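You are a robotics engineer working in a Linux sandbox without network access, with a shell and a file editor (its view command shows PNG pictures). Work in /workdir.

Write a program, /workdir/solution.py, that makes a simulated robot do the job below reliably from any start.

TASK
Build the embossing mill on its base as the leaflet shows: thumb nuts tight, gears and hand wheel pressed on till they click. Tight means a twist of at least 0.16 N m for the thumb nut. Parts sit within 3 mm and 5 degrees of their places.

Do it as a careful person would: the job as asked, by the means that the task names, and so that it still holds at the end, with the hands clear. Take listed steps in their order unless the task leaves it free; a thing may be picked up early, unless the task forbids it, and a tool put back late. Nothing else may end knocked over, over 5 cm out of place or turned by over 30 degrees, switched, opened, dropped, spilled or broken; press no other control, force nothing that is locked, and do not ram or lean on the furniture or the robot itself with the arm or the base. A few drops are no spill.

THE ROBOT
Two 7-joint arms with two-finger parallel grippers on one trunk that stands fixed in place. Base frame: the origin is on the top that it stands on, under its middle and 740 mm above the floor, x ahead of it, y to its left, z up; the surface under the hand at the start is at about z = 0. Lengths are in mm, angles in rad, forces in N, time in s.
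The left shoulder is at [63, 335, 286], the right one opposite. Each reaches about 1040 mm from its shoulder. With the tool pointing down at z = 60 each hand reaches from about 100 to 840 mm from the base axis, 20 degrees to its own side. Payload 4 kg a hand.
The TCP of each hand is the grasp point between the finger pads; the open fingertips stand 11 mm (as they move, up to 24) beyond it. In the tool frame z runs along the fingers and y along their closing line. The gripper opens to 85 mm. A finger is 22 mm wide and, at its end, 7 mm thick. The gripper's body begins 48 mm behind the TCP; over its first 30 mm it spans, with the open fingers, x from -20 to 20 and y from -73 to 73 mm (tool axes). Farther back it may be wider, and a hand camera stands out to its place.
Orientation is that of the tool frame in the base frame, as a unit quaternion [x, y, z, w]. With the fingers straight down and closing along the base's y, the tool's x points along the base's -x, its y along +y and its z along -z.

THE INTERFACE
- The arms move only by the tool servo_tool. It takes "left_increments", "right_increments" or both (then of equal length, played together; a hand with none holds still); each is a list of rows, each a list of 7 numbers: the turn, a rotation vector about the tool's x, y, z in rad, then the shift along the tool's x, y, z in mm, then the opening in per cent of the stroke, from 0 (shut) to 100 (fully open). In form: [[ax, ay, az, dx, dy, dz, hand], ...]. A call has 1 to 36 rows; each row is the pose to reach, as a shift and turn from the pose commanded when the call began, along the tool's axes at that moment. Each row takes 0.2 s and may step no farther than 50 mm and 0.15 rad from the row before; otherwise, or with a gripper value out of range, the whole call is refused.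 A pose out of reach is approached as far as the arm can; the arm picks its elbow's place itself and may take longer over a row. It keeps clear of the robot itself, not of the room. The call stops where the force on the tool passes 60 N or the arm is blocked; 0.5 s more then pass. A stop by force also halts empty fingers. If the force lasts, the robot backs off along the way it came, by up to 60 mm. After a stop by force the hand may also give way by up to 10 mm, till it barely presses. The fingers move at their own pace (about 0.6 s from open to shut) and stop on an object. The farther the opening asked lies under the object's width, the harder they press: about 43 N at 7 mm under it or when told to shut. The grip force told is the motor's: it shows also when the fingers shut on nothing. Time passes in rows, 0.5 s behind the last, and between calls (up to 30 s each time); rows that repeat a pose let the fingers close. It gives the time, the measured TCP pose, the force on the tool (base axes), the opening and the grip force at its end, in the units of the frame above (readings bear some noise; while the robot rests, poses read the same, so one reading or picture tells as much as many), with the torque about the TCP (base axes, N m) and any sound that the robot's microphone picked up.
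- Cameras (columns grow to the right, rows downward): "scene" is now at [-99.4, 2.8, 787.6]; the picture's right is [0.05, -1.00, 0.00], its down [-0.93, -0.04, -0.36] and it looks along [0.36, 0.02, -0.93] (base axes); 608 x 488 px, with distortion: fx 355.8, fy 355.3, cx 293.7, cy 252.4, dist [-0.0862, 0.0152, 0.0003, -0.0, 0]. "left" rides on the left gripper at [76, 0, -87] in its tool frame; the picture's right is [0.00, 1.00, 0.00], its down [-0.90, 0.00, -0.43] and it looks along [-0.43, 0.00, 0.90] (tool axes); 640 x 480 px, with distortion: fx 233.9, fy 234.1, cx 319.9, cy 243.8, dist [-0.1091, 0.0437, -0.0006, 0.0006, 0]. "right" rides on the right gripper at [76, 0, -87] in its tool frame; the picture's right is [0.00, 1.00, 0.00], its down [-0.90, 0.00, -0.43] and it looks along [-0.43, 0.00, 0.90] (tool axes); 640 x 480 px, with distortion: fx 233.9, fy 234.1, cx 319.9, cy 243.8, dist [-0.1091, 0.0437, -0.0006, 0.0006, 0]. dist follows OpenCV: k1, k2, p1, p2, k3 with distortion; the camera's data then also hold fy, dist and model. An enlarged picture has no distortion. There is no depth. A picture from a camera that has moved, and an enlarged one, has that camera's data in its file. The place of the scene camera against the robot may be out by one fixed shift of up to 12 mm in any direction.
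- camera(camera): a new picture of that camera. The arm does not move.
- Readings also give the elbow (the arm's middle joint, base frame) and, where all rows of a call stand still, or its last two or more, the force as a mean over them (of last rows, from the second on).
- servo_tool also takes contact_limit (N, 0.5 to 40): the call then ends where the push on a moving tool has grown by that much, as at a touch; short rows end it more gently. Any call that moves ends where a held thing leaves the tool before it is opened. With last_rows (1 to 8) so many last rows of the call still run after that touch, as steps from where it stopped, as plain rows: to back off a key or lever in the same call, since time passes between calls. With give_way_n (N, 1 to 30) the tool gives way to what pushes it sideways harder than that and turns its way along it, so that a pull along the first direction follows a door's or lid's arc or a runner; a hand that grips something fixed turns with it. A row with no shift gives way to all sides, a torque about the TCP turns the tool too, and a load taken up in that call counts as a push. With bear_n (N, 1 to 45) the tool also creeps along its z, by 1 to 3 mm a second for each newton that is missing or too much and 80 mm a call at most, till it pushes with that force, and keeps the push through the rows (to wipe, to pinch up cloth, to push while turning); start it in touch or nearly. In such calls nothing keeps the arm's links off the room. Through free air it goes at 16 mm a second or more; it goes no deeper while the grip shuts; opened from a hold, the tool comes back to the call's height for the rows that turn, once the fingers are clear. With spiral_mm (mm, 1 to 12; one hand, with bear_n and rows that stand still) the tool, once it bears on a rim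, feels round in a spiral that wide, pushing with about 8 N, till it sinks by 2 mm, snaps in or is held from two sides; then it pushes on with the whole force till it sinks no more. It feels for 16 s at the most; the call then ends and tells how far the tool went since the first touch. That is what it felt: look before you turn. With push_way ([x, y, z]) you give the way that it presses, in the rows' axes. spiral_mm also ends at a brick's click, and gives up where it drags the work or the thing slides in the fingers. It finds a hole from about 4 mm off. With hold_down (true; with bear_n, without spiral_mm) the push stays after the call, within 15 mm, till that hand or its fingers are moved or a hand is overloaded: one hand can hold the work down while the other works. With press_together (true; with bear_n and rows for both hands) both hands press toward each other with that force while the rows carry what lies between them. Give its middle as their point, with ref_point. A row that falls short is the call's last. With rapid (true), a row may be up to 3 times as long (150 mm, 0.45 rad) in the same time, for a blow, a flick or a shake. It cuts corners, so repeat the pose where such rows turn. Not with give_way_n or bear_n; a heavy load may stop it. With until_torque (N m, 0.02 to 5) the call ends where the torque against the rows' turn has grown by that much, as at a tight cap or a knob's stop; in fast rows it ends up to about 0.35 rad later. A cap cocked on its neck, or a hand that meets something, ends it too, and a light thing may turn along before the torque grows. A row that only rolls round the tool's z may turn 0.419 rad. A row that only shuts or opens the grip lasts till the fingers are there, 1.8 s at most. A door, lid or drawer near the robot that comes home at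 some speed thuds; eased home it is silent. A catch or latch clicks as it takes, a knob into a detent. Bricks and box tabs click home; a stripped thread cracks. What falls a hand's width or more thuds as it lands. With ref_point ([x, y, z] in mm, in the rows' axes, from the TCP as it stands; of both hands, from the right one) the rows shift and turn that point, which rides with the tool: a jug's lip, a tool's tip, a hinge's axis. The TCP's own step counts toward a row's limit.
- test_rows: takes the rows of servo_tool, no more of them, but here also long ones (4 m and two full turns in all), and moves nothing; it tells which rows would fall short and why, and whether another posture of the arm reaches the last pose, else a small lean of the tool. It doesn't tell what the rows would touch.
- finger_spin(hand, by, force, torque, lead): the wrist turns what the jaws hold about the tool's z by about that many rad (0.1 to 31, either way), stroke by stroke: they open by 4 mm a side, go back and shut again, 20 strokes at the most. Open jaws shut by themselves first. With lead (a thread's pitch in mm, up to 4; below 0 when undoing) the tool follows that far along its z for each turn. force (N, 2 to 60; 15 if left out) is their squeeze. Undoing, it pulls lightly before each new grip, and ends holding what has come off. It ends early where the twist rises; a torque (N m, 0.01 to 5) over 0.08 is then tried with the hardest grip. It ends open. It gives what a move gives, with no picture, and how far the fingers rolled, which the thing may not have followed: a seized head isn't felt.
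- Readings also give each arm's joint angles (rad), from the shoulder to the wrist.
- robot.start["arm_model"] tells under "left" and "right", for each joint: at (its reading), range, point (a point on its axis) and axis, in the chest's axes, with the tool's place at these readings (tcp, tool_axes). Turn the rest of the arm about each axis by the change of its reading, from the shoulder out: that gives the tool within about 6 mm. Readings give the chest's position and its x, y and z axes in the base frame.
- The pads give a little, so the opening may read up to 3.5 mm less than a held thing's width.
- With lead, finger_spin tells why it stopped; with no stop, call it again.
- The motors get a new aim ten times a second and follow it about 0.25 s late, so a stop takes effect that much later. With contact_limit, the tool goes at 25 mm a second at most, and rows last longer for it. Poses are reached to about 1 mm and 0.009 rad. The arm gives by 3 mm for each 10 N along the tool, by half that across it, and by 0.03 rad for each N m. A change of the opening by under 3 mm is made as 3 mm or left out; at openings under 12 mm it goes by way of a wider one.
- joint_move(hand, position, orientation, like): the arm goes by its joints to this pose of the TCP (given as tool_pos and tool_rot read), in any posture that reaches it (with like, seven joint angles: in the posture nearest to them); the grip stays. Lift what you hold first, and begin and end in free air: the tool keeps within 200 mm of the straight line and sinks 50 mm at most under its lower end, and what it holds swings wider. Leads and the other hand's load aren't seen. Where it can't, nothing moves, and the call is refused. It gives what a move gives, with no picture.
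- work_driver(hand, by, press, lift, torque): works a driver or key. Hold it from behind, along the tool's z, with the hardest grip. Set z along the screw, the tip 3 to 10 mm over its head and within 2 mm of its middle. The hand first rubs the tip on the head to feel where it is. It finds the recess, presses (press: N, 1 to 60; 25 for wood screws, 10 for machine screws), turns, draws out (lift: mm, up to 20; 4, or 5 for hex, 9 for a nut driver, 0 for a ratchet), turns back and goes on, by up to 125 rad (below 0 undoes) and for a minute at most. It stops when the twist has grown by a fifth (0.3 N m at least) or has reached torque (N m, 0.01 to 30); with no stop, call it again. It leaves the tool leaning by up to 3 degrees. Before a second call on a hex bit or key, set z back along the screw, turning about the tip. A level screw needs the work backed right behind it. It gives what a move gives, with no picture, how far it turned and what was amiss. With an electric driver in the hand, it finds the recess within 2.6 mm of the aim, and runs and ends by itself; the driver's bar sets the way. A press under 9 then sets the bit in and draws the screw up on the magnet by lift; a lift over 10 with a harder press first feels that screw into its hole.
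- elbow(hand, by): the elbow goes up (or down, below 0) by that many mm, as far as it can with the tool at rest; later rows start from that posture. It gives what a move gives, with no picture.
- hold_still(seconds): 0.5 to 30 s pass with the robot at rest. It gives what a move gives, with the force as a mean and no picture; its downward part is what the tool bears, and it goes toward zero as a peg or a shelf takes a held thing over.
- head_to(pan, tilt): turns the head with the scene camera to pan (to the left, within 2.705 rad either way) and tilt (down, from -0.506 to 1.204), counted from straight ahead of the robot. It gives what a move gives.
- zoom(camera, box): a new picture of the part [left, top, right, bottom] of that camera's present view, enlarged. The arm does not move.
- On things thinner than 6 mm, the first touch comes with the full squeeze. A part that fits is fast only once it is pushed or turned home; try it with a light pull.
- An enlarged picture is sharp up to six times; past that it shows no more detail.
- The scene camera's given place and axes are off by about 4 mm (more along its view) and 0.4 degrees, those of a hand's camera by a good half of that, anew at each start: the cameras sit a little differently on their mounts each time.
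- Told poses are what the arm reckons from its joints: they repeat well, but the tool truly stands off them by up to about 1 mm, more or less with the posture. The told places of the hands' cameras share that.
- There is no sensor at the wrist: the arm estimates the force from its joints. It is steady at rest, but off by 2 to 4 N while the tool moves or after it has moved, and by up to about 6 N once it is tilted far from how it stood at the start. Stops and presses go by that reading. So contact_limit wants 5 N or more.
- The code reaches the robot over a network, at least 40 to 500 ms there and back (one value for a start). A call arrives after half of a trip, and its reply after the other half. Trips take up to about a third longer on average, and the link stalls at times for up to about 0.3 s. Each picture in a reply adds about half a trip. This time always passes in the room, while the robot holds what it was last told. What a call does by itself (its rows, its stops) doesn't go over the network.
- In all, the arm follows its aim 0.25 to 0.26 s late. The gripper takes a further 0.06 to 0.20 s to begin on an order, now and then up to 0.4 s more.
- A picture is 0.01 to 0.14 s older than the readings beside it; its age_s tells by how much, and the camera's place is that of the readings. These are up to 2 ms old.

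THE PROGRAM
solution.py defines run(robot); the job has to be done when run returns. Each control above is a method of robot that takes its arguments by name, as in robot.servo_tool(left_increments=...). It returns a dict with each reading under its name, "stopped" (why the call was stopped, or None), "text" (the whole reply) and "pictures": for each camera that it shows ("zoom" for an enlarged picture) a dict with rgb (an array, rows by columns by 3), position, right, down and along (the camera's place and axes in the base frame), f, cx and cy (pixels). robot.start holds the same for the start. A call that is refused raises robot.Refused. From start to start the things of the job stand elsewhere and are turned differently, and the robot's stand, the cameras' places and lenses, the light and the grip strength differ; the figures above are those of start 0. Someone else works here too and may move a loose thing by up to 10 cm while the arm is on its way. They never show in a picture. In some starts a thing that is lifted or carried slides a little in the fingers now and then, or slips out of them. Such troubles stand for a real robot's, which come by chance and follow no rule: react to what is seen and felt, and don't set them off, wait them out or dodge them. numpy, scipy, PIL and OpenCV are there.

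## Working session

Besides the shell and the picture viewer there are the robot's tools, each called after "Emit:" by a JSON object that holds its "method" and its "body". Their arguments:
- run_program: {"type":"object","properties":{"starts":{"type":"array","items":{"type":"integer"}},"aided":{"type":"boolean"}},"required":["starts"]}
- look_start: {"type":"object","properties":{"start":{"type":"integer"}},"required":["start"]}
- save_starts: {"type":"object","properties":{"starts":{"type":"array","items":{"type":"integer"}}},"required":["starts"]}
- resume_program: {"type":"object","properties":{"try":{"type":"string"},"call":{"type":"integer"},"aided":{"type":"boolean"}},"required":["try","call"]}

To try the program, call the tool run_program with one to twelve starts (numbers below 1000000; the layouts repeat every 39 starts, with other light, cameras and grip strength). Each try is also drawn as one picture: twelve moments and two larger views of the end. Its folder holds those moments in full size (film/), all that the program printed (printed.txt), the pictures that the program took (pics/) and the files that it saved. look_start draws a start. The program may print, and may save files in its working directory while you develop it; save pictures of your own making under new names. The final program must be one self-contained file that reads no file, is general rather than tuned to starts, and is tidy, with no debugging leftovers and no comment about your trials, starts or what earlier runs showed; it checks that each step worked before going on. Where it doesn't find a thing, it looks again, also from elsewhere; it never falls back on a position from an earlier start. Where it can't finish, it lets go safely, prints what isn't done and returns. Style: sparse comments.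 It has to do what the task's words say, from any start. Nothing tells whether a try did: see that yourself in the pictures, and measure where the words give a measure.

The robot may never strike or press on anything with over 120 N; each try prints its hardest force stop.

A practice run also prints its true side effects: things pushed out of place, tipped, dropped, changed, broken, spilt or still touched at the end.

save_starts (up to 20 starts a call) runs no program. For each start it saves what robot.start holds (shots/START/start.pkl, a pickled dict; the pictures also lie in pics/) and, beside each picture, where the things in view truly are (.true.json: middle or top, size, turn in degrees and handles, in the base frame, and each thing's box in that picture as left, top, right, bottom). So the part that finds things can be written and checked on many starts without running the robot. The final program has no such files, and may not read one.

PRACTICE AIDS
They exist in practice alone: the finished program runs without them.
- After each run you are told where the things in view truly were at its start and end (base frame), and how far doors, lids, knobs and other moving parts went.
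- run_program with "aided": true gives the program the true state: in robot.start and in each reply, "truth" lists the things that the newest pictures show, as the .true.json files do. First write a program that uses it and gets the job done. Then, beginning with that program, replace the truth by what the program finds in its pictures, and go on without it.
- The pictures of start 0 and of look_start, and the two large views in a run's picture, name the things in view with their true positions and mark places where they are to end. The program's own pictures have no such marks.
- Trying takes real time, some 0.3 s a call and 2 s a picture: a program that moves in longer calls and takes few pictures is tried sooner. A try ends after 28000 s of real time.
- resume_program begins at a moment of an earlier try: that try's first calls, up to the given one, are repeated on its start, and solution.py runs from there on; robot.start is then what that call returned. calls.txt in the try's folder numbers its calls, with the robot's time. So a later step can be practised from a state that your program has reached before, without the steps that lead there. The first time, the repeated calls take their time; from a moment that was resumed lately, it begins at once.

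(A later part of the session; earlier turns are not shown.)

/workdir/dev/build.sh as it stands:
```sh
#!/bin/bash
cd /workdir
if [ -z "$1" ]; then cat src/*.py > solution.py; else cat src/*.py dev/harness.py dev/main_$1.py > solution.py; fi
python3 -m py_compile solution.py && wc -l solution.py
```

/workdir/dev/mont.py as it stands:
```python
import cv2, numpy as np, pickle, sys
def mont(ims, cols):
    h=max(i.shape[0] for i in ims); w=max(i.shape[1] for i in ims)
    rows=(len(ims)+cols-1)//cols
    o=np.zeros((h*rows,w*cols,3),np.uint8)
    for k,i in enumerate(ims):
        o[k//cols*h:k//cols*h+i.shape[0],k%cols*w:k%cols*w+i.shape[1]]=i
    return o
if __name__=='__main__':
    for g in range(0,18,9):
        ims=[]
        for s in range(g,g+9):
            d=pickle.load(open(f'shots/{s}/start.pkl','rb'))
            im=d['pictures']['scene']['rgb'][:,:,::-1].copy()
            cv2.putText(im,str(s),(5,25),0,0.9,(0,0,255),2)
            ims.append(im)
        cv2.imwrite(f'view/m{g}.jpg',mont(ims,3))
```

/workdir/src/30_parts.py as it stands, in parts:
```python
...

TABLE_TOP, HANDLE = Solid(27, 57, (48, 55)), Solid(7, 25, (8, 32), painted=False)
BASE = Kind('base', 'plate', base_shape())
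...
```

```bash
cd /workdir; cat src/90_job.py; cat dev/harness.py dev/main_steps.py dev/load.py
```

```text
# ---------------------------------------------------------------- the job

class Job:
    def __init__(self, robot):
        self.link = Link(robot)
        self.world = World(robot.start['head pan, tilt'][0])
        self.head = Camera(self.link, 'scene')
        self.arms = left, right = [Arm(self.link, side, self.world) for side in ('left', 'right')]
        left.other, right.other = right, left
        self.fresh = []

    def overview(self, points=None, furnished=True):
        blockers = self.world.mast + [body for arm in self.arms for body in arm.bodies()]
        return self.head.view(points, blockers + (self.world.furniture + self.world.built) * furnished)

    def use(self, arm):
        arm.other.park()
        return arm

    def circle(self, arm):
        """Pictures of the bare base from all round."""
        mill = self.world.mill
        bearing = np.arctan2(*(mill[:3, 3] - arm.chain.shoulder)[1::-1]) + pi
        way = 1 if (arm.q[6] * arm.chain.sign[6] > 0) else -1
        for yaw, tilt, distance in ((-2.3, 0, 330), (-0.8, 0.3, 270), (0.8, -0.2, 290), (2.3, 0.15, 260)):
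            try:
                arm.travel(arm.viewpoint(carry(mill, 40 * Z), upright(bearing + way * yaw, tilt), distance))
            except Trouble:
                continue
            yield arm.look(carry(mill, BASE.shape.corners * 1.1), mill=False)

    def calibrate(self, arm):
        """Fits the hand camera's true seat, and the base, to that hand's pictures."""
        world, views = self.world, list(self.circle(arm))
        if len(views) < 2:
            raise Trouble(f'the {arm.side} hand cannot look at the base')
        start = shift(*world.mill[:2, 3], 0) @ turn(Z * rotvec(world.mill)[2])

        def poses(x):
            return [v.told @ inv(nudge(x[6:])) @ inv(v.told) @ start @ nudge(x[:6]) for v in views]

        x = align(views, BASE.shape, poses, [12, 12, 0.4, 0.002, 0.002, 0.03, 3, 3, 3, 0.006, 0.006, 0.006], [14, 10, 7, 5, 3, 2, 1.5, 1, 0.6])
        if np.mean([edge_score(v, BASE.shape, T)[0] for v, T in zip(views, poses(x))]) < 0.4:
            raise Trouble('the base does not fit its pictures')
        arm.camera.correction, world.mill = nudge(x[6:]), start @ nudge(x[:6])
        for view in views:
            view.pose = view.told @ arm.camera.correction
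        return views

    def prepare(self):
        world = self.world
        whole = self.overview(furnished=False)
        world.mill = world.find_base(whole)
        close = self.overview(carry(world.mill, BASE.shape.corners * 1.3), False)
        world.mill = seen = fit_pose([close], BASE.shape, world.mill, [4, 4, 4, 0.005, 0.005, 0.02], [4, 3, 2, 1.5])
        world.face_triangle([close])
        world.find_room(whole)
        for arm in reversed(self.arms):
            world.face_triangle(self.calibrate(self.use(arm)))
        self.arms[0].park()
        seen = min((seen @ T for T in HALF_TURN), key=lambda T: norm(rotvec(inv(T) @ world.mill)))
        self.head.correction = inv(close.told) @ world.mill @ inv(seen) @ close.told
        world.find_room(self.overview(furnished=False))
        self.survey()
        rollers = [t.pose for t in world.things if t.kind in (PLAIN_ROLLER, PATTERNED_ROLLER)]
        if len(rollers) == 2 and norm(rollers[0][:3, 3] - rollers[1][:3, 3]) < 90:
            middle = (rollers[0][:2, 3] + rollers[1][:2, 3]) / 2
            world.furniture.append((CRADLE, frame(rollers[0][:3, :3], (*middle, 0))))

    def survey(self, fallen=()):
        world = self.world
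        (front, right), (back, left) = world.bench
        patches = [carry(world.mill, (x, y, 0)) for x in spaced(front, back, 400) for y in spaced(right, left, 400)]
        views = [self.overview(round_about(p, 270)) for p in patches]
        world.update(views, world.mill[:3, 3], 1000, fallen)
        return views

    def inspect(self, arm, place, radius=120.0, fallen=()):
        view = arm.look(round_about(place, radius))
        self.fresh = self.world.update([view], place, radius, fallen)
        return view

    def confirm(self, arm, thing):
        """Looks for a thing from where the hand is: at its place, then round about, then lying otherwise."""
        for radius, fallen in ((120, ()), (230, [thing.kind])):
            self.inspect(arm, thing.middle, radius, fallen)
            if any(t.kind is thing.kind for t in self.fresh):
                break
        self.world.forget(thing)

    def revisit(self, thing):
        arm = self.peer(thing.middle)
        self.world.forget(thing)
        if arm:
            self.confirm(arm, thing)

    def cheapest(self, things, *target, **options):
        best = None
        for arm, thing in itertools.product(sorted(self.arms, key=lambda a: a.parked), sorted(things, key=lambda t: t not in self.fresh)):
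            extra = 0.6 * arm.parked + 0.5 * (thing not in self.fresh) + 2 * max(1.3 - thing.score, 0)
            plan = Planner(arm, thing).plan(*target, bound=best.cost - extra if best else np.inf, **options)
            best = plan._replace(cost=plan.cost + extra) if plan else best
        return best

    def clearings(self, thing):
        """Two open places on the bench, handy for the arms, as frames turned all round."""
        spots = np.array([(x, y, 10) for x in range(150, 560, 25) for y in range(-500, 501, 25)], float)
        spots = spots[self.world.over_bench(spots, 90)]
        room = distances(spots, self.world.obstacles(thing), 200) - thing.kind.shape.radius
        shoulders = np.array([norm(spots[:, :2] - arm.chain.shoulder[:2], axis=1) for arm in self.arms])
        cost = np.maximum(70 - room, 0) / 10 + np.maximum(280 - shoulders.min(0), 0) / 20 + norm(spots - thing.middle, axis=1) / 300
        first = spots[cost.argmin()]
        second = spots[np.argmin(cost + 100 * (norm(spots - first, axis=1) < 150))]
        return [shift(*spot[:2], 0) @ T for spot in (first, second) for T in rolls(Z, 8)]

    def choose(self, kind, seats):
        """A plan that brings a part of this kind to one of the seats or, failing that, to a better place on the bench."""
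        things = self.world.known(kind)
        plan = self.cheapest(things, [self.world.mill @ s for s in seats], kind.twins, kind.entry, kind.drop, centred=kind is NUT)
        if plan:
            return plan, min(seats, key=lambda s: norm(self.world.mill @ s - plan.seat))
        for thing in things:
            now = kind.rest_of(thing.pose)
            for rest in sorted({0, min(now, 1), now}):
                plan = self.cheapest([thing], self.clearings(thing), [kind.rests[rest] @ T for T in kind.twins], 20, 0)
                if plan:
                    return plan, None
        return None, None

    def search(self, kind):
        """Looks for a missing part from the head, then with the hands: first where the head cannot see, then everywhere."""
        world = self.world
        for arm in self.arms:
            arm.park()
        spots = world.spots(35, 30)
        spots = spots[distances(spots, world.furniture + world.mast + [a.chain.column() for a in self.arms] + world.built[:1], 20) > 15]
        shown = np.any([view.shows(spots) for view in self.survey([kind])], 0)
        near = norm(spots[:, None] - spots, axis=2)
        for unseen in ((near[~shown] < 45).any(0), np.ones(len(spots), bool)):
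            while unseen.any() and not world.known(kind):
                worth = (near[:, unseen] < 130).sum(1) * unseen * np.exp(-(norm(spots - world.mill[:3, 3], axis=1) / 400) ** 2)
                best = worth.argmax()
                arm = self.peer(spots[best])
                if arm:
                    unseen &= ~(self.inspect(arm, spots[best], 230, [kind]).shows(spots) & (near[best] < 170))
                unseen &= near[best] > 60
        if not world.known(kind):
            raise Trouble(f'no {kind.name} is to be found')

    def peer(self, place):
        """Brings a hand's camera to where it sees the place; returns that arm, if there is one."""
        blockers = self.world.mast + self.world.furniture + self.world.built + [arm.chain.column() for arm in self.arms]
        around, found = round_about(place, 35), []
        for arm, tilt, yaw in itertools.product(self.arms, (0, -0.3, -0.6), spaced(-pi, pi, 0.7)):
            pose = arm.viewpoint(place, upright(yaw, tilt), 320)
            costs = arm.options(pose, [], arm.obstacles(whole=False))[1]
            eye = carry(pose, arm.camera.mount[:3, 3])
            hidden = np.any([shape.hides(carry(inv(T), around), carry(inv(T), eye), 0) for shape, T in blockers], 0).mean()
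            if len(costs) and hidden < 0.7 and arm.room([shift(0, 0, h) @ pose for h in range(0, 120, 30)], 85) > 20:
                found.append((costs.min() + 4 * hidden - tilt + 0.6 * arm.parked + 0.15 * angle(arm.tool, pose), arm, pose))
        for _, arm, pose in sorted(found, key=lambda f: f[0])[:5]:
            try:
                self.use(arm).travel(pose, opening=85)
                return arm
            except Trouble:
                continue

    def take(self, kind, seats):
        """Goes to a part, looks at it from close by and grips it."""
        self.fresh = []
        for _ in range(10):
            if not self.world.known(kind):
                self.search(kind)
            plan, seat = self.choose(kind, seats)
            if plan is None:
                doubtful = [t for t in self.world.known(kind) if t not in self.fresh]
                if not doubtful:
                    raise Trouble(f'no hand can take the {kind.name}')
                self.revisit(doubtful[0])
                continue
            arm, thing = self.use(plan.arm), plan.thing
            pick = thing.pose @ plan.grasp.pose
            above = shift(0, 0, LOOK_HEIGHT) @ pick
            off = inv(arm.tool) @ above
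            if thing in self.fresh and norm(off[:3, 3]) < 50 and norm(rotvec(off)) < 0.4:
                break
            arm.travel(above, [pick], plan.opening)
            self.confirm(arm, thing)
        else:
            raise Trouble(f'the {kind.name} cannot be approached')
        over = kind.height(thing.pose) + 8 - carry(pick, hand_shape(round(plan.opening)).corners)[:, 2].min()
        arm.straight(*[above] * bool(norm(off[:3, 3]) > 4 or norm(rotvec(off)) > 0.05), shift(0, 0, over) @ pick, opening=plan.opening)
        if not arm.straight(pick, contact_limit=9):
            raise Trouble(f'something is in the way of the fingers at the {kind.name}')
        arm.grip(max(plan.grasp.width - 9, 0))
        if abs(arm.gap - plan.grasp.width + 1.5) > 3.5:
            raise Trouble(f'the fingers did not close on the {kind.name}')
        arm.load, arm.held = thing, inv(plan.grasp.pose)
        return plan, seat

    def sight_load(self, arm):
        """Finds how the part sits in the fingers."""
        kind = arm.load.kind
        view = arm.look(carry(arm.load.pose @ shift(kind.shape.mid), 1.25 * (kind.shape.corners - kind.shape.mid)))
        tool, found = arm.tool, []
        for pivot, reach in ((0, 3), (0, 8), (0.15, 6), (-0.15, 6), (0.35, 6), (-0.35, 6)):
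            for look in kind.lookalikes if kind.span < pi else HALF_TURN[:1]:
                pose = tool @ shift(0, 0, 15) @ turn(Y * pivot) @ shift(0, 0, -15) @ arm.held @ look
                reaches = [r for r in (8, 6, 4.5, 3, 2, 1.5, 1, 0.6) if r <= reach]
                pose = fit_pose([view], kind.shape, pose, [reach, 0.3, reach, 0.006, 0.02 * reach, 0.006], reaches, tool)
                found.append((edge_score(view, kind.shape, pose)[0] - 0.03 * (reach > 3), pose))
            if max(f[0] for f in found) > 0.6:
                break
        score, pose = max(found, key=lambda f: f[0])
        arm.load.pose, arm.held = pose, inv(tool) @ pose
        return score

    def sight_mill(self, arm):
        """The base as this hand sees it from here, which takes out the arm's own small errors."""
        view = arm.look(carry(self.world.mill, BASE.shape.corners), mill=False)
        others = self.world.built[1:] + ([arm.load.body] if arm.load else [])
        return fit_pose([view], BASE.shape, self.world.mill, [0.8, 0.8, 0.4, 0.001, 0.001, 0.003], [2, 1.5, 1, 0.6], others=others)

    def let_go(self, arm, width, away):
        arm.load = None
        arm.grip(width + RELEASE_SPARE)
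        arm.straight(shift(away) @ arm.tool, settle=1)

    def set_down(self, plan):
        arm, thing = plan.arm, plan.thing
        place = plan.seat @ plan.twin
        arm.travel(shift(0, 0, 30) @ place @ inv(arm.held), [place @ inv(arm.held)])
        self.sight_load(arm)
        arm.straight(shift(0, 0, 6) @ place @ inv(arm.held))
        arm.straight(shift(0, 0, -0.5) @ place @ inv(arm.held), step=2, contact_limit=6)
        self.let_go(arm, plan.grasp.width, 70 * Z)

    def insert(self, plan, seat):
        arm, thing, kind = plan.arm, plan.thing, plan.thing.kind
        mill = self.world.mill

        def tool_at(height):
            return mill @ seat @ shift(0, 0, height) @ plan.twin @ inv(arm.held)

        def height():
            return (inv(mill @ seat) @ thing.pose @ inv(plan.twin))[2, 3]

        arm.travel(tool_at(kind.entry + HOVER), [tool_at(plan.release)])
        for attempt in range(4):
            self.sight_load(arm)
            mill = self.sight_mill(arm)
            arm.straight(tool_at(kind.entry + 3), settle=1)
            if self.lower(arm, kind, (mill @ seat)[:3, 2], height, plan):
                break
            arm.straight(shift((mill @ seat)[:3, 2] * (kind.entry + HOVER - height())) @ arm.tool, settle=2)
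        else:
            raise Trouble(f'the {kind.name} does not go onto its seat')
        self.let_go(arm, plan.grasp.width, (mill @ seat)[:3, 2] * (kind.entry + HOVER - height()))
        thing.pose, thing.seat = self.world.mill @ seat @ plan.twin, seat

    def lower(self, arm, kind, axis, height, plan):
        end = plan.release + 0.4
        for target, step, force in ((max(end, kind.entry - 20), 4, 8), (end, 45, 15)):
            for feel in (True, True, False):
                if height() > target + 1:
                    arm.straight(shift(axis * (target - height())) @ arm.tool, step=step, contact_limit=force)
                if height() < max(target, kind.drop) + 2.5:
                    break
                if not feel:
                    return False
                arm.press(-axis, 9, spiral_mm=3)
        return True

    def offset(self, arm, thing):
        """Where a fitted part is seen to be, against its seat."""
        kind, seat = thing.kind, self.world.mill @ thing.seat
        view = arm.look(carry(thing.pose @ shift(kind.shape.mid), 1.4 * (kind.shape.corners - kind.shape.mid)), mill=False)
        others = [body for body in self.world.built if body[1] is not thing.pose]
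        found = []
        for height in (0, 4, 9, 15):
            pose = fit_pose([view], kind.shape, shift(seat[:3, 2] * height) @ thing.pose, [1, 1, 2, 0.02, 0.02, 0.01], [2.5, 2, 1.5, 1, 0.6], seat, others)
            found.append((edge_score(view, kind.shape, pose, others)[0] - 0.04 * (height > 0), pose))
        score, pose = max(found, key=lambda f: f[0])
        return score, inv(thing.pose) @ pose

    def fit(self, kind, seats):
        for attempt in range(6):
            plan, seat = self.take(kind, seats)
            try:
                if seat is None:
                    self.set_down(plan)
                    continue
                self.insert(plan, seat)
            except Slipped:
                plan.arm.load, plan.thing.pose = None, shift(0, 0, 15 - plan.thing.middle[2]) @ plan.thing.pose
                self.revisit(plan.thing)
                continue
            self.offset(plan.arm, plan.thing)
            return seat
        raise Trouble(f'the {kind.name} could not be fitted')

    def open_seats(self, seats):
        return [s for s in seats if not any(t.seat is not None and np.allclose(t.seat, s) for t in self.world.things)]


# ======== dev harness
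import pickle, time, os, traceback, sys
np.set_printoptions(precision=2, suppress=True, linewidth=200)
_LOG = sys.stdout if '_OFFLINE' in globals() else open('log.txt', 'w'); _N = [0]; _T0 = time.time(); _S = [0.0]; _ROBOT = [None]; _CMD = {}
def log(*a):
    print(f'[{_N[0]} {_S[0]:.0f}s r{time.time()-_T0:.0f}]', *a, file=_LOG, flush=True)
_print = print
def print(*a, **k):
    if 'file' in k: _print(*a, **k)
    elif '_OFFLINE' in globals(): _print(*a, **k)
    else: log('PRINT', *a)
def pv(T): return np.r_[T[:3, 3], np.degrees(rotvec(T))]
_call = Link.__call__
def _logged(self, control, **arguments):
    try: r = _call(self, control, **arguments)
    except Trouble as e: log('REFUSED', e); raise
    _N[0] += 1; _S[0] = r.get('time_s', _S[0])
    if control == 'zoom':
        p = dict(r['pictures']['zoom']); p['rgb'] = cv2.imencode('.jpg', p['rgb'], [1, 97])[1]; p['readings'] = {k: v for k, v in self.readings.items() if k not in ('pictures', 'text', 'arm_model')}
        pickle.dump(p, open(f'z{_N[0]}.pkl', 'wb')); log('zoom', arguments['camera'], arguments['box'])
    else:
        h = arguments.get('hand') or ('left' if 'left_increments' in arguments else 'right')
        n = len(arguments.get(h + '_increments', ()))
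        R = self.readings
        M = frame(Rotation.from_quat(R[h + '_tool_rot']).as_matrix(), R[h + '_tool_pos'])
        if n and not r['stopped'] and h in _CMD and 'bear_n' not in arguments: row = arguments[h + '_increments'][-1]; _CMD[h] = _CMD[h] @ shift(row[3:6]) @ turn(row[:3])
        else: _CMD[h] = M
        err = np.r_[(M - _CMD[h])[:3, 3], np.degrees(rotvec(M @ inv(_CMD[h])))].round(1)
        log(control, h, n, {k: v for k, v in arguments.items() if 'increments' not in k and k not in ('hand', 'position', 'orientation')}, R[h + '_tool_pos'], 'gap', R[h + '_finger_gap'], 'F', R[h + '_wrist_force'], 'err', err, 'STOP ' + r['stopped'] if r['stopped'] else '', ('SOUND ' + str(r['sound'])) if r.get('sound') else '')
        if control not in ('servo_tool',) or r['stopped'] or set(arguments) - {h + '_increments', 'contact_limit'} or 'click' in r['text'] or 'thud' in r['text']: log('   text:', ' | '.join(l for l in r['text'].split('\n') if not l.startswith(('left_', 'right_', 'chest', 'head', 'time_s'))))
    return r
Link.__call__ = _logged
class _P(pickle.Pickler):
    def persistent_id(self, o):
        if o is _ROBOT[0]: return '@robot'
        if isinstance(o, (type, Kind, Shape)):
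            for k, v in globals().items():
                if v is o: return k
class _U(pickle.Unpickler):
    def persistent_load(self, k): return _ROBOT[0] if k == '@robot' else globals()[k]
def save(job, name):
    job.link.readings.pop('pictures', None)
    _P(open(name + '.ck', 'wb')).dump((job, _N[0])); log('CKPT', name, 'call', _N[0])
def restore(path):
    job, _N[0] = _U(open(path, 'rb')).load(); job.link.readings.update(_ROBOT[0].start); return job
_update = World.update
def _upd(self, views, near, reach, *a, **k):
    seen = _update(self, views, near, reach, *a, **k)
    log('update', len(self.loose), [(t.kind.name, *t.middle.round(1).tolist(), round(float(np.degrees(rotvec(t.pose)[2]))), round(float(t.score), 2)) for t in seen])
    return seen
World.update = _upd

def _wrap(cls, name, fmt):
    f = getattr(cls, name)
    def g(self, *a, **k):
        t = time.time(); r = f(self, *a, **k); log(name, fmt(self, r, *a, **k), f'({time.time()-t:.1f}s)'); return r
    setattr(cls, name, g)
_wrap(Job, 'choose', lambda s, r, *a: r[0] and (r[0].thing.kind.name, r[0].arm.side, round(float(r[0].cost), 2), 'grasp', pv(r[0].grasp.pose), 'tilt', round(float(np.degrees(np.arccos(np.clip(-(r[0].thing.pose @ r[0].grasp.pose)[2, 2], -1, 1))))), 'open', r[0].opening, 'rel', round(float(r[0].release), 1), 'RELOCATE' if r[1] is None else r[1][:3, 3]))
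_sl = Job.sight_load
def _sl2(self, arm):
    h = arm.held; r = _sl(self, arm); c = arm.load.kind.shape.mid
    log('sight_load', r if r is None else np.round(r, 2), 'moved', carry(arm.held, c) - carry(h, c), np.degrees(rotvec(arm.held @ inv(h)))); return r
Job.sight_load = _sl2
_wrap(Job, 'sight_mill', lambda s, r, *a: pv(inv(s.world.mill) @ r))
_wrap(Job, 'offset', lambda s, r, arm, t: (t.kind.name, round(float(r[0]), 2), pv(r[1])))
def run(robot):
    _ROBOT[0] = robot
    cfg = eval(open('/workdir/dev/cfg.txt').read())
    try:
        if cfg.get('from'): job = restore('/workdir/runs/' + cfg['from'] + '.ck'); job.last_seen = None
        else:
            job = Job(robot); job.prepare(); save(job, 'prepared')
            log('mill', pv(job.world.mill), 'bench', job.world.bench.ravel(), 'corr', [pv(c.correction) for c in (job.arms[0].camera, job.arms[1].camera, job.head)])
        n = 0
        for kind, seats in STEPS:
            for _ in seats:
                n += 1
                if n > cfg.get('upto', 20): return
                if sum(t.seat is not None for t in job.world.things) >= n: continue
                log('=====', n, kind.name)
                job.fit(kind, job.open_seats(seats)); save(job, f'p{n}')
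    except Exception:
        log(traceback.format_exc()); _print('EXC')
import sys,pickle,glob,time,json
for f in sorted(glob.glob('/workdir/src/*.py')): exec(compile(open(f).read(),f,'exec'))
sys.path.insert(0,'/workdir/dev'); from mont import mont
np.set_printoptions(precision=2,suppress=True,linewidth=160)
def L(n,d='runs/007_start5'): return pickle.load(open(f'/workdir/{d}/{n}.pkl','rb'))
def draw(v,items,k=1.0,others=()):
    im=cv2.resize(v.image[:,:,::-1].astype(np.uint8),None,fx=k,fy=k,interpolation=cv2.INTER_CUBIC)
    for shape,T in items:
        e=shape.outline(carry(inv(T),v.eye)); W=carry(T,e[:,:3]); W=W[v.shows(W,others)]
        for u in v.project(W): cv2.circle(im,tuple((((u+.5)*k-.5)*8).astype(int)),6,(0,0,255) ,-1,cv2.LINE_AA,3)
    return im
def fakezoom(p,box=None):
    H,W=p['rgb'].shape[:2]; box=np.array(box if box is not None else (0,0,W,H),float)
    K=np.array([[p['f'],0,p['cx']],[0,p['fy'],p['cy']],[0,0,1]]); k=W/(box[2]-box[0])
    K2=np.array([[p['f']*k,0,(p['cx']-box[0])*k],[0,p['f']*k,(p['cy']-box[1])*k],[0,0,1]])
    m=cv2.initUndistortRectifyMap(K,np.array(p['dist']),None,K2,(W,int((box[3]-box[1])*k)),cv2.CV_32FC1)
    q={n:p[n] for n in('position','right','down','along')}; q.update(f=K2[0,0],cx=K2[0,2],cy=K2[1,2],rgb=cv2.remap(p['rgb'],*m,cv2.INTER_CUBIC))
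    return q
PAL=dict(plate=(200,255,255),bench=(200,150,100),white=(255,255,255),grey=(150,150,150),steel=(120,120,120),black=(0,0,0),green=(0,200,0),red=(0,0,255),brass=(0,120,160),yellow=(0,255,255),blue=(255,0,0),pink=(255,0,255))
def classes(c):
    n=list(c.fits)[:-1]; i=np.argmax([c.fits[k] for k in n],0); return np.array([PAL[k] for k in n],np.uint8)[i]

_OFFLINE=1
exec(open('/workdir/dev/harness.py').read())
class _R:
    start={}
    class Refused(Exception): pass
_ROBOT[0]=_R()
def rundir(s): return s if '/' in str(s) else sorted(glob.glob(f'/workdir/runs/*_start{s}'))[-1]
def zpic(d,n):
    p=pickle.load(open(f'{rundir(d)}/z{n}.pkl','rb')); p['rgb']=cv2.imdecode(p['rgb'],1); return p
def zview(job,d,n,cam,mill=True):
    p=zpic(d,n); job.link.readings.update(p['readings']); w=job.world
    c=job.head if cam=='scene' else [a for a in job.arms if a.side==cam][0].camera
    return View(p,c.correction,w.mast+[b for a in job.arms for b in a.bodies()]+(w.furniture+w.built)*mill)
```

```bash
cd /workdir; ls view | head -50; ls runs; ls runs/007_start5 | head -80; cat dev/show.py dev/dry.py dev/l
```

```text
a.jpg
a.png
b.jpg
c.jpg
m0.jpg
m9.jpg
t0.jpg
t1.jpg
002_start1
004_start5
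005_start5
006_start5
007_start5
008_start5
009_start0
009_start12
009_start30
010_start12
011_start12
012_start17
013_start17
014_start17
015_start17
016_start17
017_start17
018_start17
base0.pkl
base1.pkl
base3.pkl
base4.pkl
black0.pkl
black1.pkl
bridge0.pkl
bridge1.pkl
calls.txt
cheek0.pkl
film
film.png
g10.pkl
g100.pkl
g35.pkl
g55.pkl
gear0.pkl
gear1.pkl
gs.pkl
gside.pkl
nut1.pkl
nut2.pkl
nut3.pkl
own10.pkl
own35.pkl
own55.pkl
pad0.pkl
pics
printed.txt
roll0.pkl
roll2.pkl
solution.py
table0.pkl
table1.pkl
table2.pkl
wheel0.pkl
wheel1.pkl
white0.pkl
white1.pkl
import sys,pickle,cv2
sys.path.insert(0,'/workdir/dev')
from mont import mont
d=sys.argv[1]; cols=int(sys.argv[2]); ims=[]
for n in sys.argv[3:]:
    im=pickle.load(open(f'{d}/{n}.pkl','rb'))['rgb'][:,:,::-1].copy(); cv2.putText(im,n,(5,22),0,.7,(0,0,255),2); ims.append(im)
cv2.imwrite('/workdir/view/a.jpg',mont(ims,cols),[1,92])
# kinematic dry run of the whole job on a layout
exec(open('/workdir/dev/feas.py').read().split("if __name__")[0])
import io, random
VERB='-v' in sys.argv
if not VERB: _LOG=io.StringIO()
class Fake:
    class Refused(Exception): pass
    def __init__(s,job): s.job=job; s.rows=0; s.notes=[]; s.width=None
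    def out(s,arm,q,gap=None,stopped=None):
        T=arm.chain.fk(q)[0][0]; r={f'{arm.side}_joint angles':q.tolist(),f'{arm.side}_tool_pos':T[:3,3].round(2).tolist(),f'{arm.side}_tool_rot':Rotation.from_matrix(T[:3,:3]).as_quat().tolist(),'stopped':stopped,'text':'','time_s':s.rows*0.2}
        if gap is not None: r[f'{arm.side}_finger_gap']=round(gap,1)
        return r
    def servo_tool(s,left_increments=None,right_increments=None,**o):
        arm=s.job.arms[left_increments is None]; rows=np.array(left_increments or right_increments); q=arm.q[None]; T0=arm.tool; stopped=None; track=[]
        for r in rows:
            G=T0@frame(Rotation.from_rotvec(r[:3]).as_matrix(),r[3:6]); A=arm.chain.fk(q)[0][0]
            for t in (0.5,1):
                q,miss=arm.chain.reach(q,between(A,G,t))
            if (q>arm.chain.hi).any() or (q<arm.chain.lo).any() or miss[0]>3: stopped='limit'; q=np.clip(q,arm.chain.lo,arm.chain.hi); s.notes.append('LIMIT'); break
            track.append(q[0]); s.rows+=1
        s.rows+=3
        if track:
            c=arm.chain.clearance(np.array(track),arm.obstacles()).min()
            if c<3: s.notes.append(f'link{c:.0f}')
        gap=rows[-1,6]*0.85
        if s.width and gap<s.width-3 and (arm.load is not None or len(rows)==1): gap=s.width
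        return s.out(arm,q[0],gap,stopped)
    def joint_move(s,hand,position,orientation,like):
        arm=s.job.arms[hand=='right']; s.notes.append('JM'); return s.out(arm,np.array(like))
    def elbow(s,hand,by):
        arm=s.job.arms[hand=='right']; q=arm.q[None]; T=arm.tool; s.rows+=8; s.notes.append('e')
        for _ in range(60):
            _,P,A=arm.chain.fk(q); J=np.c_[np.cross(A[0],T[:3,3]-P[0])/300,A[0]].T; n=np.linalg.svd(J)[2][-1]*0.04
            c=[arm.chain.reach(q+k*n,T)[0] for k in (1,-1)]; z=[arm.chain.fk(x)[1][0,3,2] for x in c]; k=int(np.argmax(z))
            if z[k]<P[0,3,2]+0.05 or not arm.chain.within(c[k])[0]: break
            q=c[k]
        return s.out(arm,q[0])
Arm.look=lambda *a,**k:None
def _insp(self,arm,place,radius=120,fallen=()):
    self.fresh=[t for t in self.world.loose if norm((t.middle-place)[:2])<radius]
    for t in self.fresh: t.score=1.5
    return self.fresh
Job.inspect=_insp; Job.sight_load=lambda s,a:0.8; Job.sight_mill=lambda s,a:s.world.mill; Job.offset=lambda s,a,t:(0.8,np.eye(4))
exec(open('/workdir/dev/dry_patch.py').read())
_ch=Job.choose
def _ch2(self,*a):
    r=_ch(self,*a); self.link.robot.width=r[0].grasp.width; self.lastplan=r; return r
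Job.choose=_ch2
def dry(s,prep=None):
    job=fake(s); w=job.world; f=job.link.robot=Fake(job); out=[]; T0=time.time()
    for t in w.things: t.score=1.3
    for a in job.arms: a.parked=False
    try:
        for arm in reversed(job.arms): job.use(arm); n=len(list(job.circle(arm))); out.append(f'c{n}')
        job.arms[0].park()
    except Trouble as e: out.append(f'**prep {e}**')
    out+=f.notes; f.notes=[]
    if prep: prep(job)
    for kind,seats in STEPS:
        for _ in seats:
            t0=time.time(); r0=f.rows; n=[0]; sd=job.set_down
            def sd2(p): n[0]+=1; Job.set_down(job,p)
            job.set_down=sd2
            try:
                job.fit(kind,job.open_seats(seats)); p=job.lastplan[0]; tilt=np.degrees(np.arccos(np.clip(-(p.seat@p.twin@p.grasp.pose)[2,2],-1,1)))
                out.append(f'{kind.name.split()[0][:4]}:{p.arm.side[0]}'+(f't{tilt:.0f}' if tilt>1 else '')+(f'r{p.release:.0f}' if p.release else '')+'+'*n[0])
            except Trouble as e:
                th=[t for t in w.loose if t.kind is kind][0]; out.append(f'**{kind.name}{"(made)"*hasattr(th,"made")} {th.middle[:2].round()} {e}**')
                if VERB: traceback.print_exc()
                th.seat=job.open_seats(seats)[0]; th.pose=w.mill@th.seat
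                for a in job.arms: a.load=None
            if f.notes: out[-1]+='['+','.join(f.notes)+']'; f.notes=[]
            if time.time()-t0>8: out[-1]+=f'({time.time()-t0:.0f}s)'
    print(s,f'{time.time()-T0:.0f}s {f.rows*0.2:.0f}sim',' '.join(out),flush=True)
if __name__=='__main__':
    for s in [int(a) for a in sys.argv[1:] if a[0]!='-']: dry(s)
#!/bin/bash
# usage: dev/l RUN [tail n] [width]
d=$(ls -d /workdir/runs/$1* | tail -1)
grep -v '] zoom' $d/log.txt | sed -e 's/np.float64//g; s/array//g; s/  */ /g' | sed -e "s/[a-z]* joints allow[^|]*|//; s/the force on the tool changed.*/CONTACT/; s/servo_tool/sv/; s/contact_limit/cl/" | grep -v "text: *stopped in row [0-9]* ([a-z]* hand): CONTACT" | cut -c1-${3:-210} | tail -${2:-1000}
```

```bash
cd /workdir; dev/l 018_start17 30 260
```

```text
[239 566s r481] sv right 1 {'cl': 40} [290.4, 342.5, 27.6] gap 20.0 F [-1.4, -1.1, 0.9] err [-0.8 -1. -5. -0.3 0.1 -0.3] 
[240 570s r490] sv right 14 {} [296.7, 80.4, 180.6] gap 20.0 F [-0.3, -1.0, 0.9] err [-0.6 -0.3 -4.8 -0.2 0.4 -0.1] 
[241 570s r491] sight_load 0.93 moved [ 0.04 -0.85 0.28] [-0.04 -0.43 -0.12]
[242 570s r493] sight_mill [ 1.27 -0.14 0.32 0. 0. 0.03] (1.3s)
[243 572s r495] sv right 2 {} [295.9, 79.2, 176.6] gap 20.0 F [0.2, -1.5, 0.7] err [-1.3 -0.5 -4.3 -0.2 0.2 -0.3] 
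[244 573s r500] sv right 6 {'cl': 8} [296.1, 79.9, 154.9] gap 20.0 F [-0.7, -0.8, 5.5] err [-1.1 0.1 -2.6 0.1 0.1 -0.4] 
[245 574s r504] sv right 1 {'cl': 15} [296.3, 80.3, 142.1] gap 20.0 F [-1.8, 0.2, 6.7] err [-0.9 0.5 -2. 0.1 0.6 -0.3] 
[246 576s r511] sv right 1 {'cl': 40} [296.3, 80.1, 141.8] gap 27.3 F [-1.6, -0.4, 1.3] err [-0.9 0.3 -2.3 -0.1 0.7 -0.2] 
[247 577s r512] sv right 2 {} [296.2, 79.3, 179.5] gap 27.3 F [0.3, -1.3, 0.4] err [-0.6 -0.4 -4.7 0.1 0.2 -0.2] 
[248 577s r513] offset ('pressure pad', 0.88, ([ 1.16, 0.98, -1.33, 0.02, -0.3 , -0.09])) (1.0s)
[248 577s r513] CKPT p12 call 248
[248 577s r513] ===== 13 top bridge
[248 577s r513] choose ('top bridge', 'right', 0.62, 'grasp', ([ 0. , 0. , 36.73, 127.28, -127.28, 0.01]), 'tilt', 0, 'open', (30.0), 'rel', 0.0, ([ 0., 0., 120.])) (0.0s)
[249 582s r518] sv right 18 {} [526.4, -366.9, 123.0] gap 30.4 F [-0.7, -1.5, 0.0] err [-1.6 -0.8 -4.5 -0.3 0.4 -0.4] 
[250 582s r519] update 10 [('top bridge', 528.4, -365.3, 16.1, 130, 1.75)]
[250 582s r520] choose ('top bridge', 'right', 0.05, 'grasp', ([ -0. , -0. , 36.73, -127.28, 127.28, 0.01]), 'tilt', 0, 'open', (30.0), 'rel', 0.0, ([ 0., 0., 120.])) (0.0s)
[251 583s r521] sv right 2 {} [528.7, -365.3, 40.6] gap 30.4 F [-0.1, -0.3, 1.7] err [-1.8 -1.3 -3.8 -0.1 0.3 -0.3] 
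[252 584s r522] sv right 1 {'cl': 9} [527.8, -365.2, 35.7] gap 30.4 F [-1.3, -0.9, 1.2] err [-2.4 -1.2 -4.9 0. 0.4 -0.3] 
[253 586s r525] sv right 1 {'cl': 40} [527.6, -365.2, 36.1] gap 16.1 F [-1.9, -1.3, 1.4] err [-2.6 -1.2 -4.5 -0.1 0.3 -0.3] 
[253 586s r525] Traceback (most recent call last):
 File "solution.py", line 1615, in run
 job.fit(kind, job.open_seats(seats)); save(job, f'p{n}')
 ~~~~~~~^^^^^^^^^^^^^^^^^^^^^^^^^^^^^
 File "solution.py", line 1517, in fit
 plan, seat = self.take(kind, seats)
 ~~~~~~~~~^^^^^^^^^^^^^
 File "solution.py", line 1426, in take
 raise Trouble(f'the fingers did not close on the {kind.name}')
<run_path>.Trouble: the fingers did not close on the top bridge
```

```bash
cd /workdir; python3 dev/show.py runs/007_start5 3 gear0 gear1 wheel0 wheel1 roll0 roll2 nut1 nut2 bridge0; ls shots/0 shots/0/pics; cat shots/0/pics/*scene*.true.json | head -c 2500
```

```text
shots/0:
pics
start.pkl

shots/0/pics:
000_left.json
000_left.png
000_left.true.json
000_right.json
000_right.png
000_right.true.json
000_scene.json
000_scene.png
000_scene.true.json
{"time_s": 0.0, "things": [{"name": "side cheek", "centre": [375.0, -274.0, 20.0], "size": [20.0, 84.0, 40.0], "yaw": -43.0, "tilt": 0, "foot_top_z": [0.0, 40.0], "box": [391, 175, 427, 208]}, {"name": "side cheek", "centre": [155.0, 246.0, 20.0], "size": [20.0, 84.0, 40.0], "yaw": 115.0, "tilt": 0, "foot_top_z": [0.0, 40.0], "box": [178, 246, 201, 286]}, {"name": "white bearing", "centre": [68.0, -146.0, 20.0], "size": [20.0, 84.0, 40.0], "yaw": 89.0, "tilt": 0, "foot_top_z": [0.0, 40.0], "box": [356, 289, 369, 332]}, {"name": "white bearing", "centre": [-133.0, 101.0, 20.0], "size": [20.0, 84.0, 40.0], "yaw": 152.0, "tilt": 0, "foot_top_z": [0.0, 40.0], "box": [219, 388, 261, 419]}, {"name": "black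 bearing", "centre": [47.0, 138.0, 9.0], "size": [20.0, 84.0, 18.0], "yaw": -31.0, "tilt": 0, "foot_top_z": [0.0, 18.0], "box": [214, 300, 250, 330]}, {"name": "black bearing", "centre": [-68.0, -124.0, 9.0], "size": [20.0, 84.0, 18.0], "yaw": -124.0, "tilt": 0, "foot_top_z": [0.0, 18.0], "box": [336, 355, 366, 394]}, {"name": "pressure pad", "centre": [133.0, -14.0, 4.0], "size": [20.0, 84.0, 8.0], "yaw": 80.0, "tilt": 0, "foot_top_z": [0.0, 8.0], "box": [295, 264, 310, 296]}, {"name": "pressure pad", "centre": [-77.0, 157.0, 4.0], "size": [20.0, 84.0, 8.0], "yaw": 51.0, "tilt": 0, "foot_top_z": [0.0, 8.0], "box": [200, 355, 236, 392]}, {"name": "feed table", "centre": [244.0, 367.0, 28.0], "size": [114.0, 54.0, 55.0], "yaw": 92.0, "tilt": 0, "foot_top_z": [0.0, 55.0], "box": [115, 212, 170, 238]}, {"name": "feed table", "centre": [241.0, 96.0, 28.0], "size": [114.0, 54.0, 55.0], "yaw": 118.0, "tilt": 0, "foot_top_z": [0.0, 55.0], "box": [229, 209, 283, 250]}, {"name": "plain roller", "centre": [387.0, -80.0, 22.0], "size": [31.0, 31.0, 195.0], "yaw": -121.0, "tilt": 90, "foot_top_z": [6.0, 37.0], "box": [307, 157, 356, 213]}, {"name": "patterned roller", "centre": [422.0, -17.0, 22.0], "size": [31.0, 31.0, 177.0], "yaw": -122.0, "tilt": 90, "foot_top_z": [6.0, 37.0], "box": [283, 148, 329, 196]}, {"name": "top bridge", "centre": [553.0, -221.0, 16.0], "size": [164.0, 84.0, 32.0], "yaw": 42.0, "tilt": 0, "foot_top_z": [0.0, 32.0], "box": [350, 113, 415, 166]}, {"name": "thumb nut", "centre": [285.0, -370.0, 9.0], "size": [26.0, 26.0, 18.0], "yaw": 45.0, "tilt": 0, "foot_top_z": [0.0, 18.0], "box": [443, 221, 454, 233]}, {"name": "thumb nut", "centre": [167.0, -171.0, 9.0], "size": [26.0, 26.0, 18.0], "yaw": 89.0, "tilt": 0, "foot_top_z": [0.0, 18.0], "box": [3
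```

View /workdir/view/a.jpg

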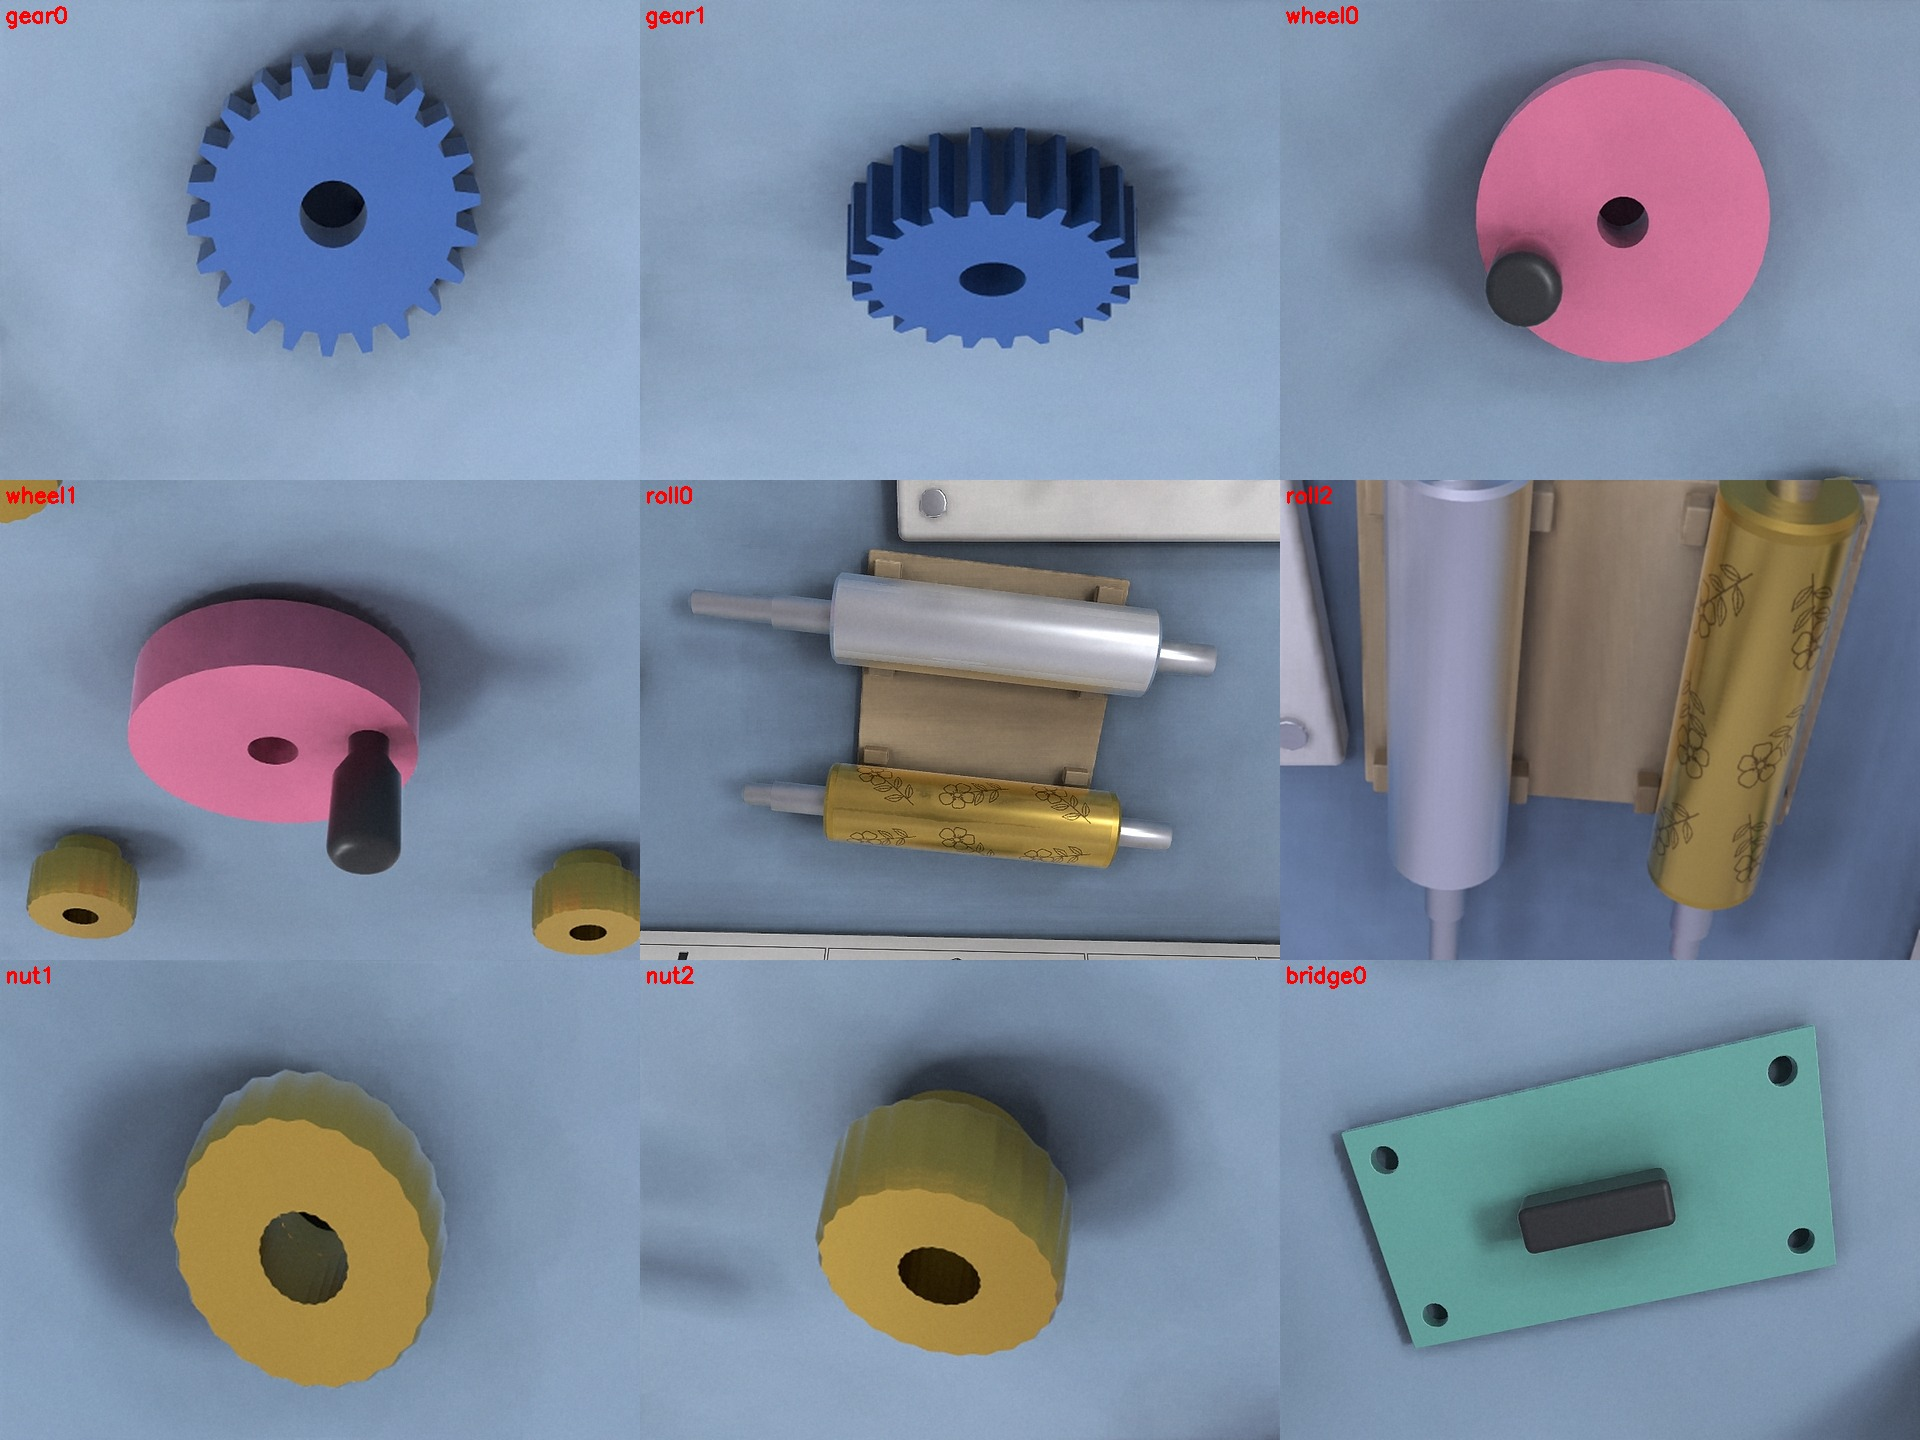

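```bash
cd /workdir; sed -i 's/Solid(7, 25, (8, 32), painted=False)/Solid(8, 25, (8, 32), painted=False)/' src/30_parts.py; echo "dict(upto=13, **{'from':'018_start17/p12'})" > dev/cfg.txt; dev/build.sh steps
```

```text
1617 solution.py
```

Emit:
{"method": "resume_program", "body": {"try": "018_start17", "call": 248}}

```text
start 17: the program ran to its end; ended at 594 s after 0 calls; force stops 1, the hardest at 85 N; side effects: none; picture: runs/019_start17/film.png
truly, at the start (base frame, mm): side cheek middle [197.0, -59.0, 20.0], turned 6.0 degrees; side cheek middle [149.0, 90.0, 20.0], turned -100.0 degrees; white bearing middle [188.0, 453.0, 20.0], turned 83.0 degrees; white bearing middle [412.0, 471.0, 20.0], turned 25.0 degrees; black bearing middle [315.0, 201.0, 9.0], turned 28.0 degrees; black bearing middle [385.0, 168.0, 9.0], turned -2.0 degrees; pressure pad middle [292.0, 342.0, 4.0], turned -51.0 degrees; pressure pad middle [238.0, 182.0, 4.0], turned 166.0 degrees; feed table middle [553.0, 436.0, 28.0], turned 24.0 degrees; feed table middle [408.0, 352.0, 28.0], turned 6.0 degrees; plain roller middle [432.0, 1.0, 22.0], turned -173.0 degrees; patterned roller middle [504.0, 13.0, 22.0], turned -174.0 degrees; top bridge middle [527.0, -367.0, 16.0], turned 40.0 degrees; thumb nut middle [198.0, -161.0, 9.0], turned 80.0 degrees; thumb nut middle [380.0, -264.0, 9.0], turned -35.0 degrees; thumb nut middle [307.0, -155.0, 9.0], turned -67.0 degrees
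truly, at the end (base frame, mm): side cheek middle [297.0, 80.0, 34.0], turned -90.0 degrees; side cheek middle [297.0, -60.0, 34.0], turned -89.0 degrees; white bearing middle [297.0, 81.0, 74.0], turned 90.0 degrees; white bearing middle [297.0, -60.0, 74.0], turned 91.0 degrees; black bearing middle [397.0, -222.0, 9.0], turned -65.0 degrees; black bearing middle [297.0, 81.0, 103.0], turned 90.0 degrees; pressure pad middle [292.0, 342.0, 4.0], turned -51.0 degrees; pressure pad middle [219.0, 185.0, 4.0], turned -12.0 degrees; feed table middle [348.0, 11.0, 42.0], turned 90.0 degrees; feed table middle [248.0, 11.0, 42.0], turned 90.0 degrees; plain roller middle [297.0, -5.0, 54.0], turned -180.0 degrees; patterned roller middle [297.0, 5.0, 93.0], turned -180.0 degrees; top bridge middle [527.0, -367.0, 16.0], turned 40.0 degrees; thumb nut middle [198.0, -161.0, 9.0], turned 80.0 degrees; thumb nut middle [307.0, -155.0, 9.0], turned -67.0 degrees; thumb nut middle [137.0, -344.0, 9.0], turned 149.0 degrees
EXC
```

```bash
cd /workdir; dev/l 019 30 260; cat runs/019_start17/calls.txt | cut -c1-150 | sed -n '160,200p'; wc -l runs/01[89]*/calls.txt
```

```text
[248 0s r271] ===== 13 top bridge
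[248 0s r271] choose ('top bridge', 'right', 0.62, 'grasp', ([ 0. , 0. , 36.7 , 127.28, -127.28, 0.01]), 'tilt', 0, 'open', (32.0), 'rel', 0.0, ([ 0., 0., 120.])) (0.0s)
[248 0s r271] Traceback (most recent call last):
 File "solution.py", line 1615, in run
 job.fit(kind, job.open_seats(seats)); save(job, f'p{n}')
 ~~~~~~~^^^^^^^^^^^^^^^^^^^^^^^^^^^^^
 File "solution.py", line 1517, in fit
 plan, seat = self.take(kind, seats)
 ~~~~~~~~~^^^^^^^^^^^^^
 File "solution.py", line 1416, in take
 arm.travel(above, [pick], plan.opening)
 ~~~~~~~~~~^^^^^^^^^^^^^^^^^^^^^^^^^^^^^
 File "solution.py", line 1088, in travel
 self.play(self.route(goal, then, opening or self.gap), opening, settle=2)
 ~~~~~~~~~~^^^^^^^^^^^^^^^^^^^^^^^^^^^^^^^^^
 File "solution.py", line 1084, in route
 raise Trouble(f'the {self.side} arm has no free way')
<run_path>.Trouble: the right arm has no free way

160 408.8 s zoom
161 410.0 s servo_tool
162 412.3 s servo_tool
163 419.3 s servo_tool
164 420.9 s servo_tool
165 422.3 s servo_tool
166 422.5 s zoom
167 426.6 s servo_tool
168 426.7 s zoom
169 428.8 s servo_tool
170 430.7 s servo_tool
171 431.8 s servo_tool
172 435.0 s servo_tool
173 435.3 s zoom
174 435.8 s zoom
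175 437.0 s servo_tool
176 438.6 s servo_tool
177 439.5 s servo_tool
178 441.4 s servo_tool
179 442.5 s servo_tool
180 442.6 s zoom
181 447.5 s servo_tool
182 447.6 s zoom
183 451.2 s servo_tool
184 452.5 s servo_tool
185 453.8 s servo_tool
186 458.4 s servo_tool
187 458.6 s zoom
188 458.8 s zoom
189 460.0 s servo_tool
190 461.4 s servo_tool
191 469.0 s servo_tool
192 470.6 s servo_tool
193 471.8 s servo_tool
194 471.9 s zoom
195 475.8 s servo_tool
196 475.9 s zoom
197 478.1 s servo_tool
198 479.4 s servo_tool
199 480.7 s servo_tool
200 484.6 s servo_tool
  253 runs/018_start17/calls.txt
  248 runs/019_start17/calls.txt
  501 total
```

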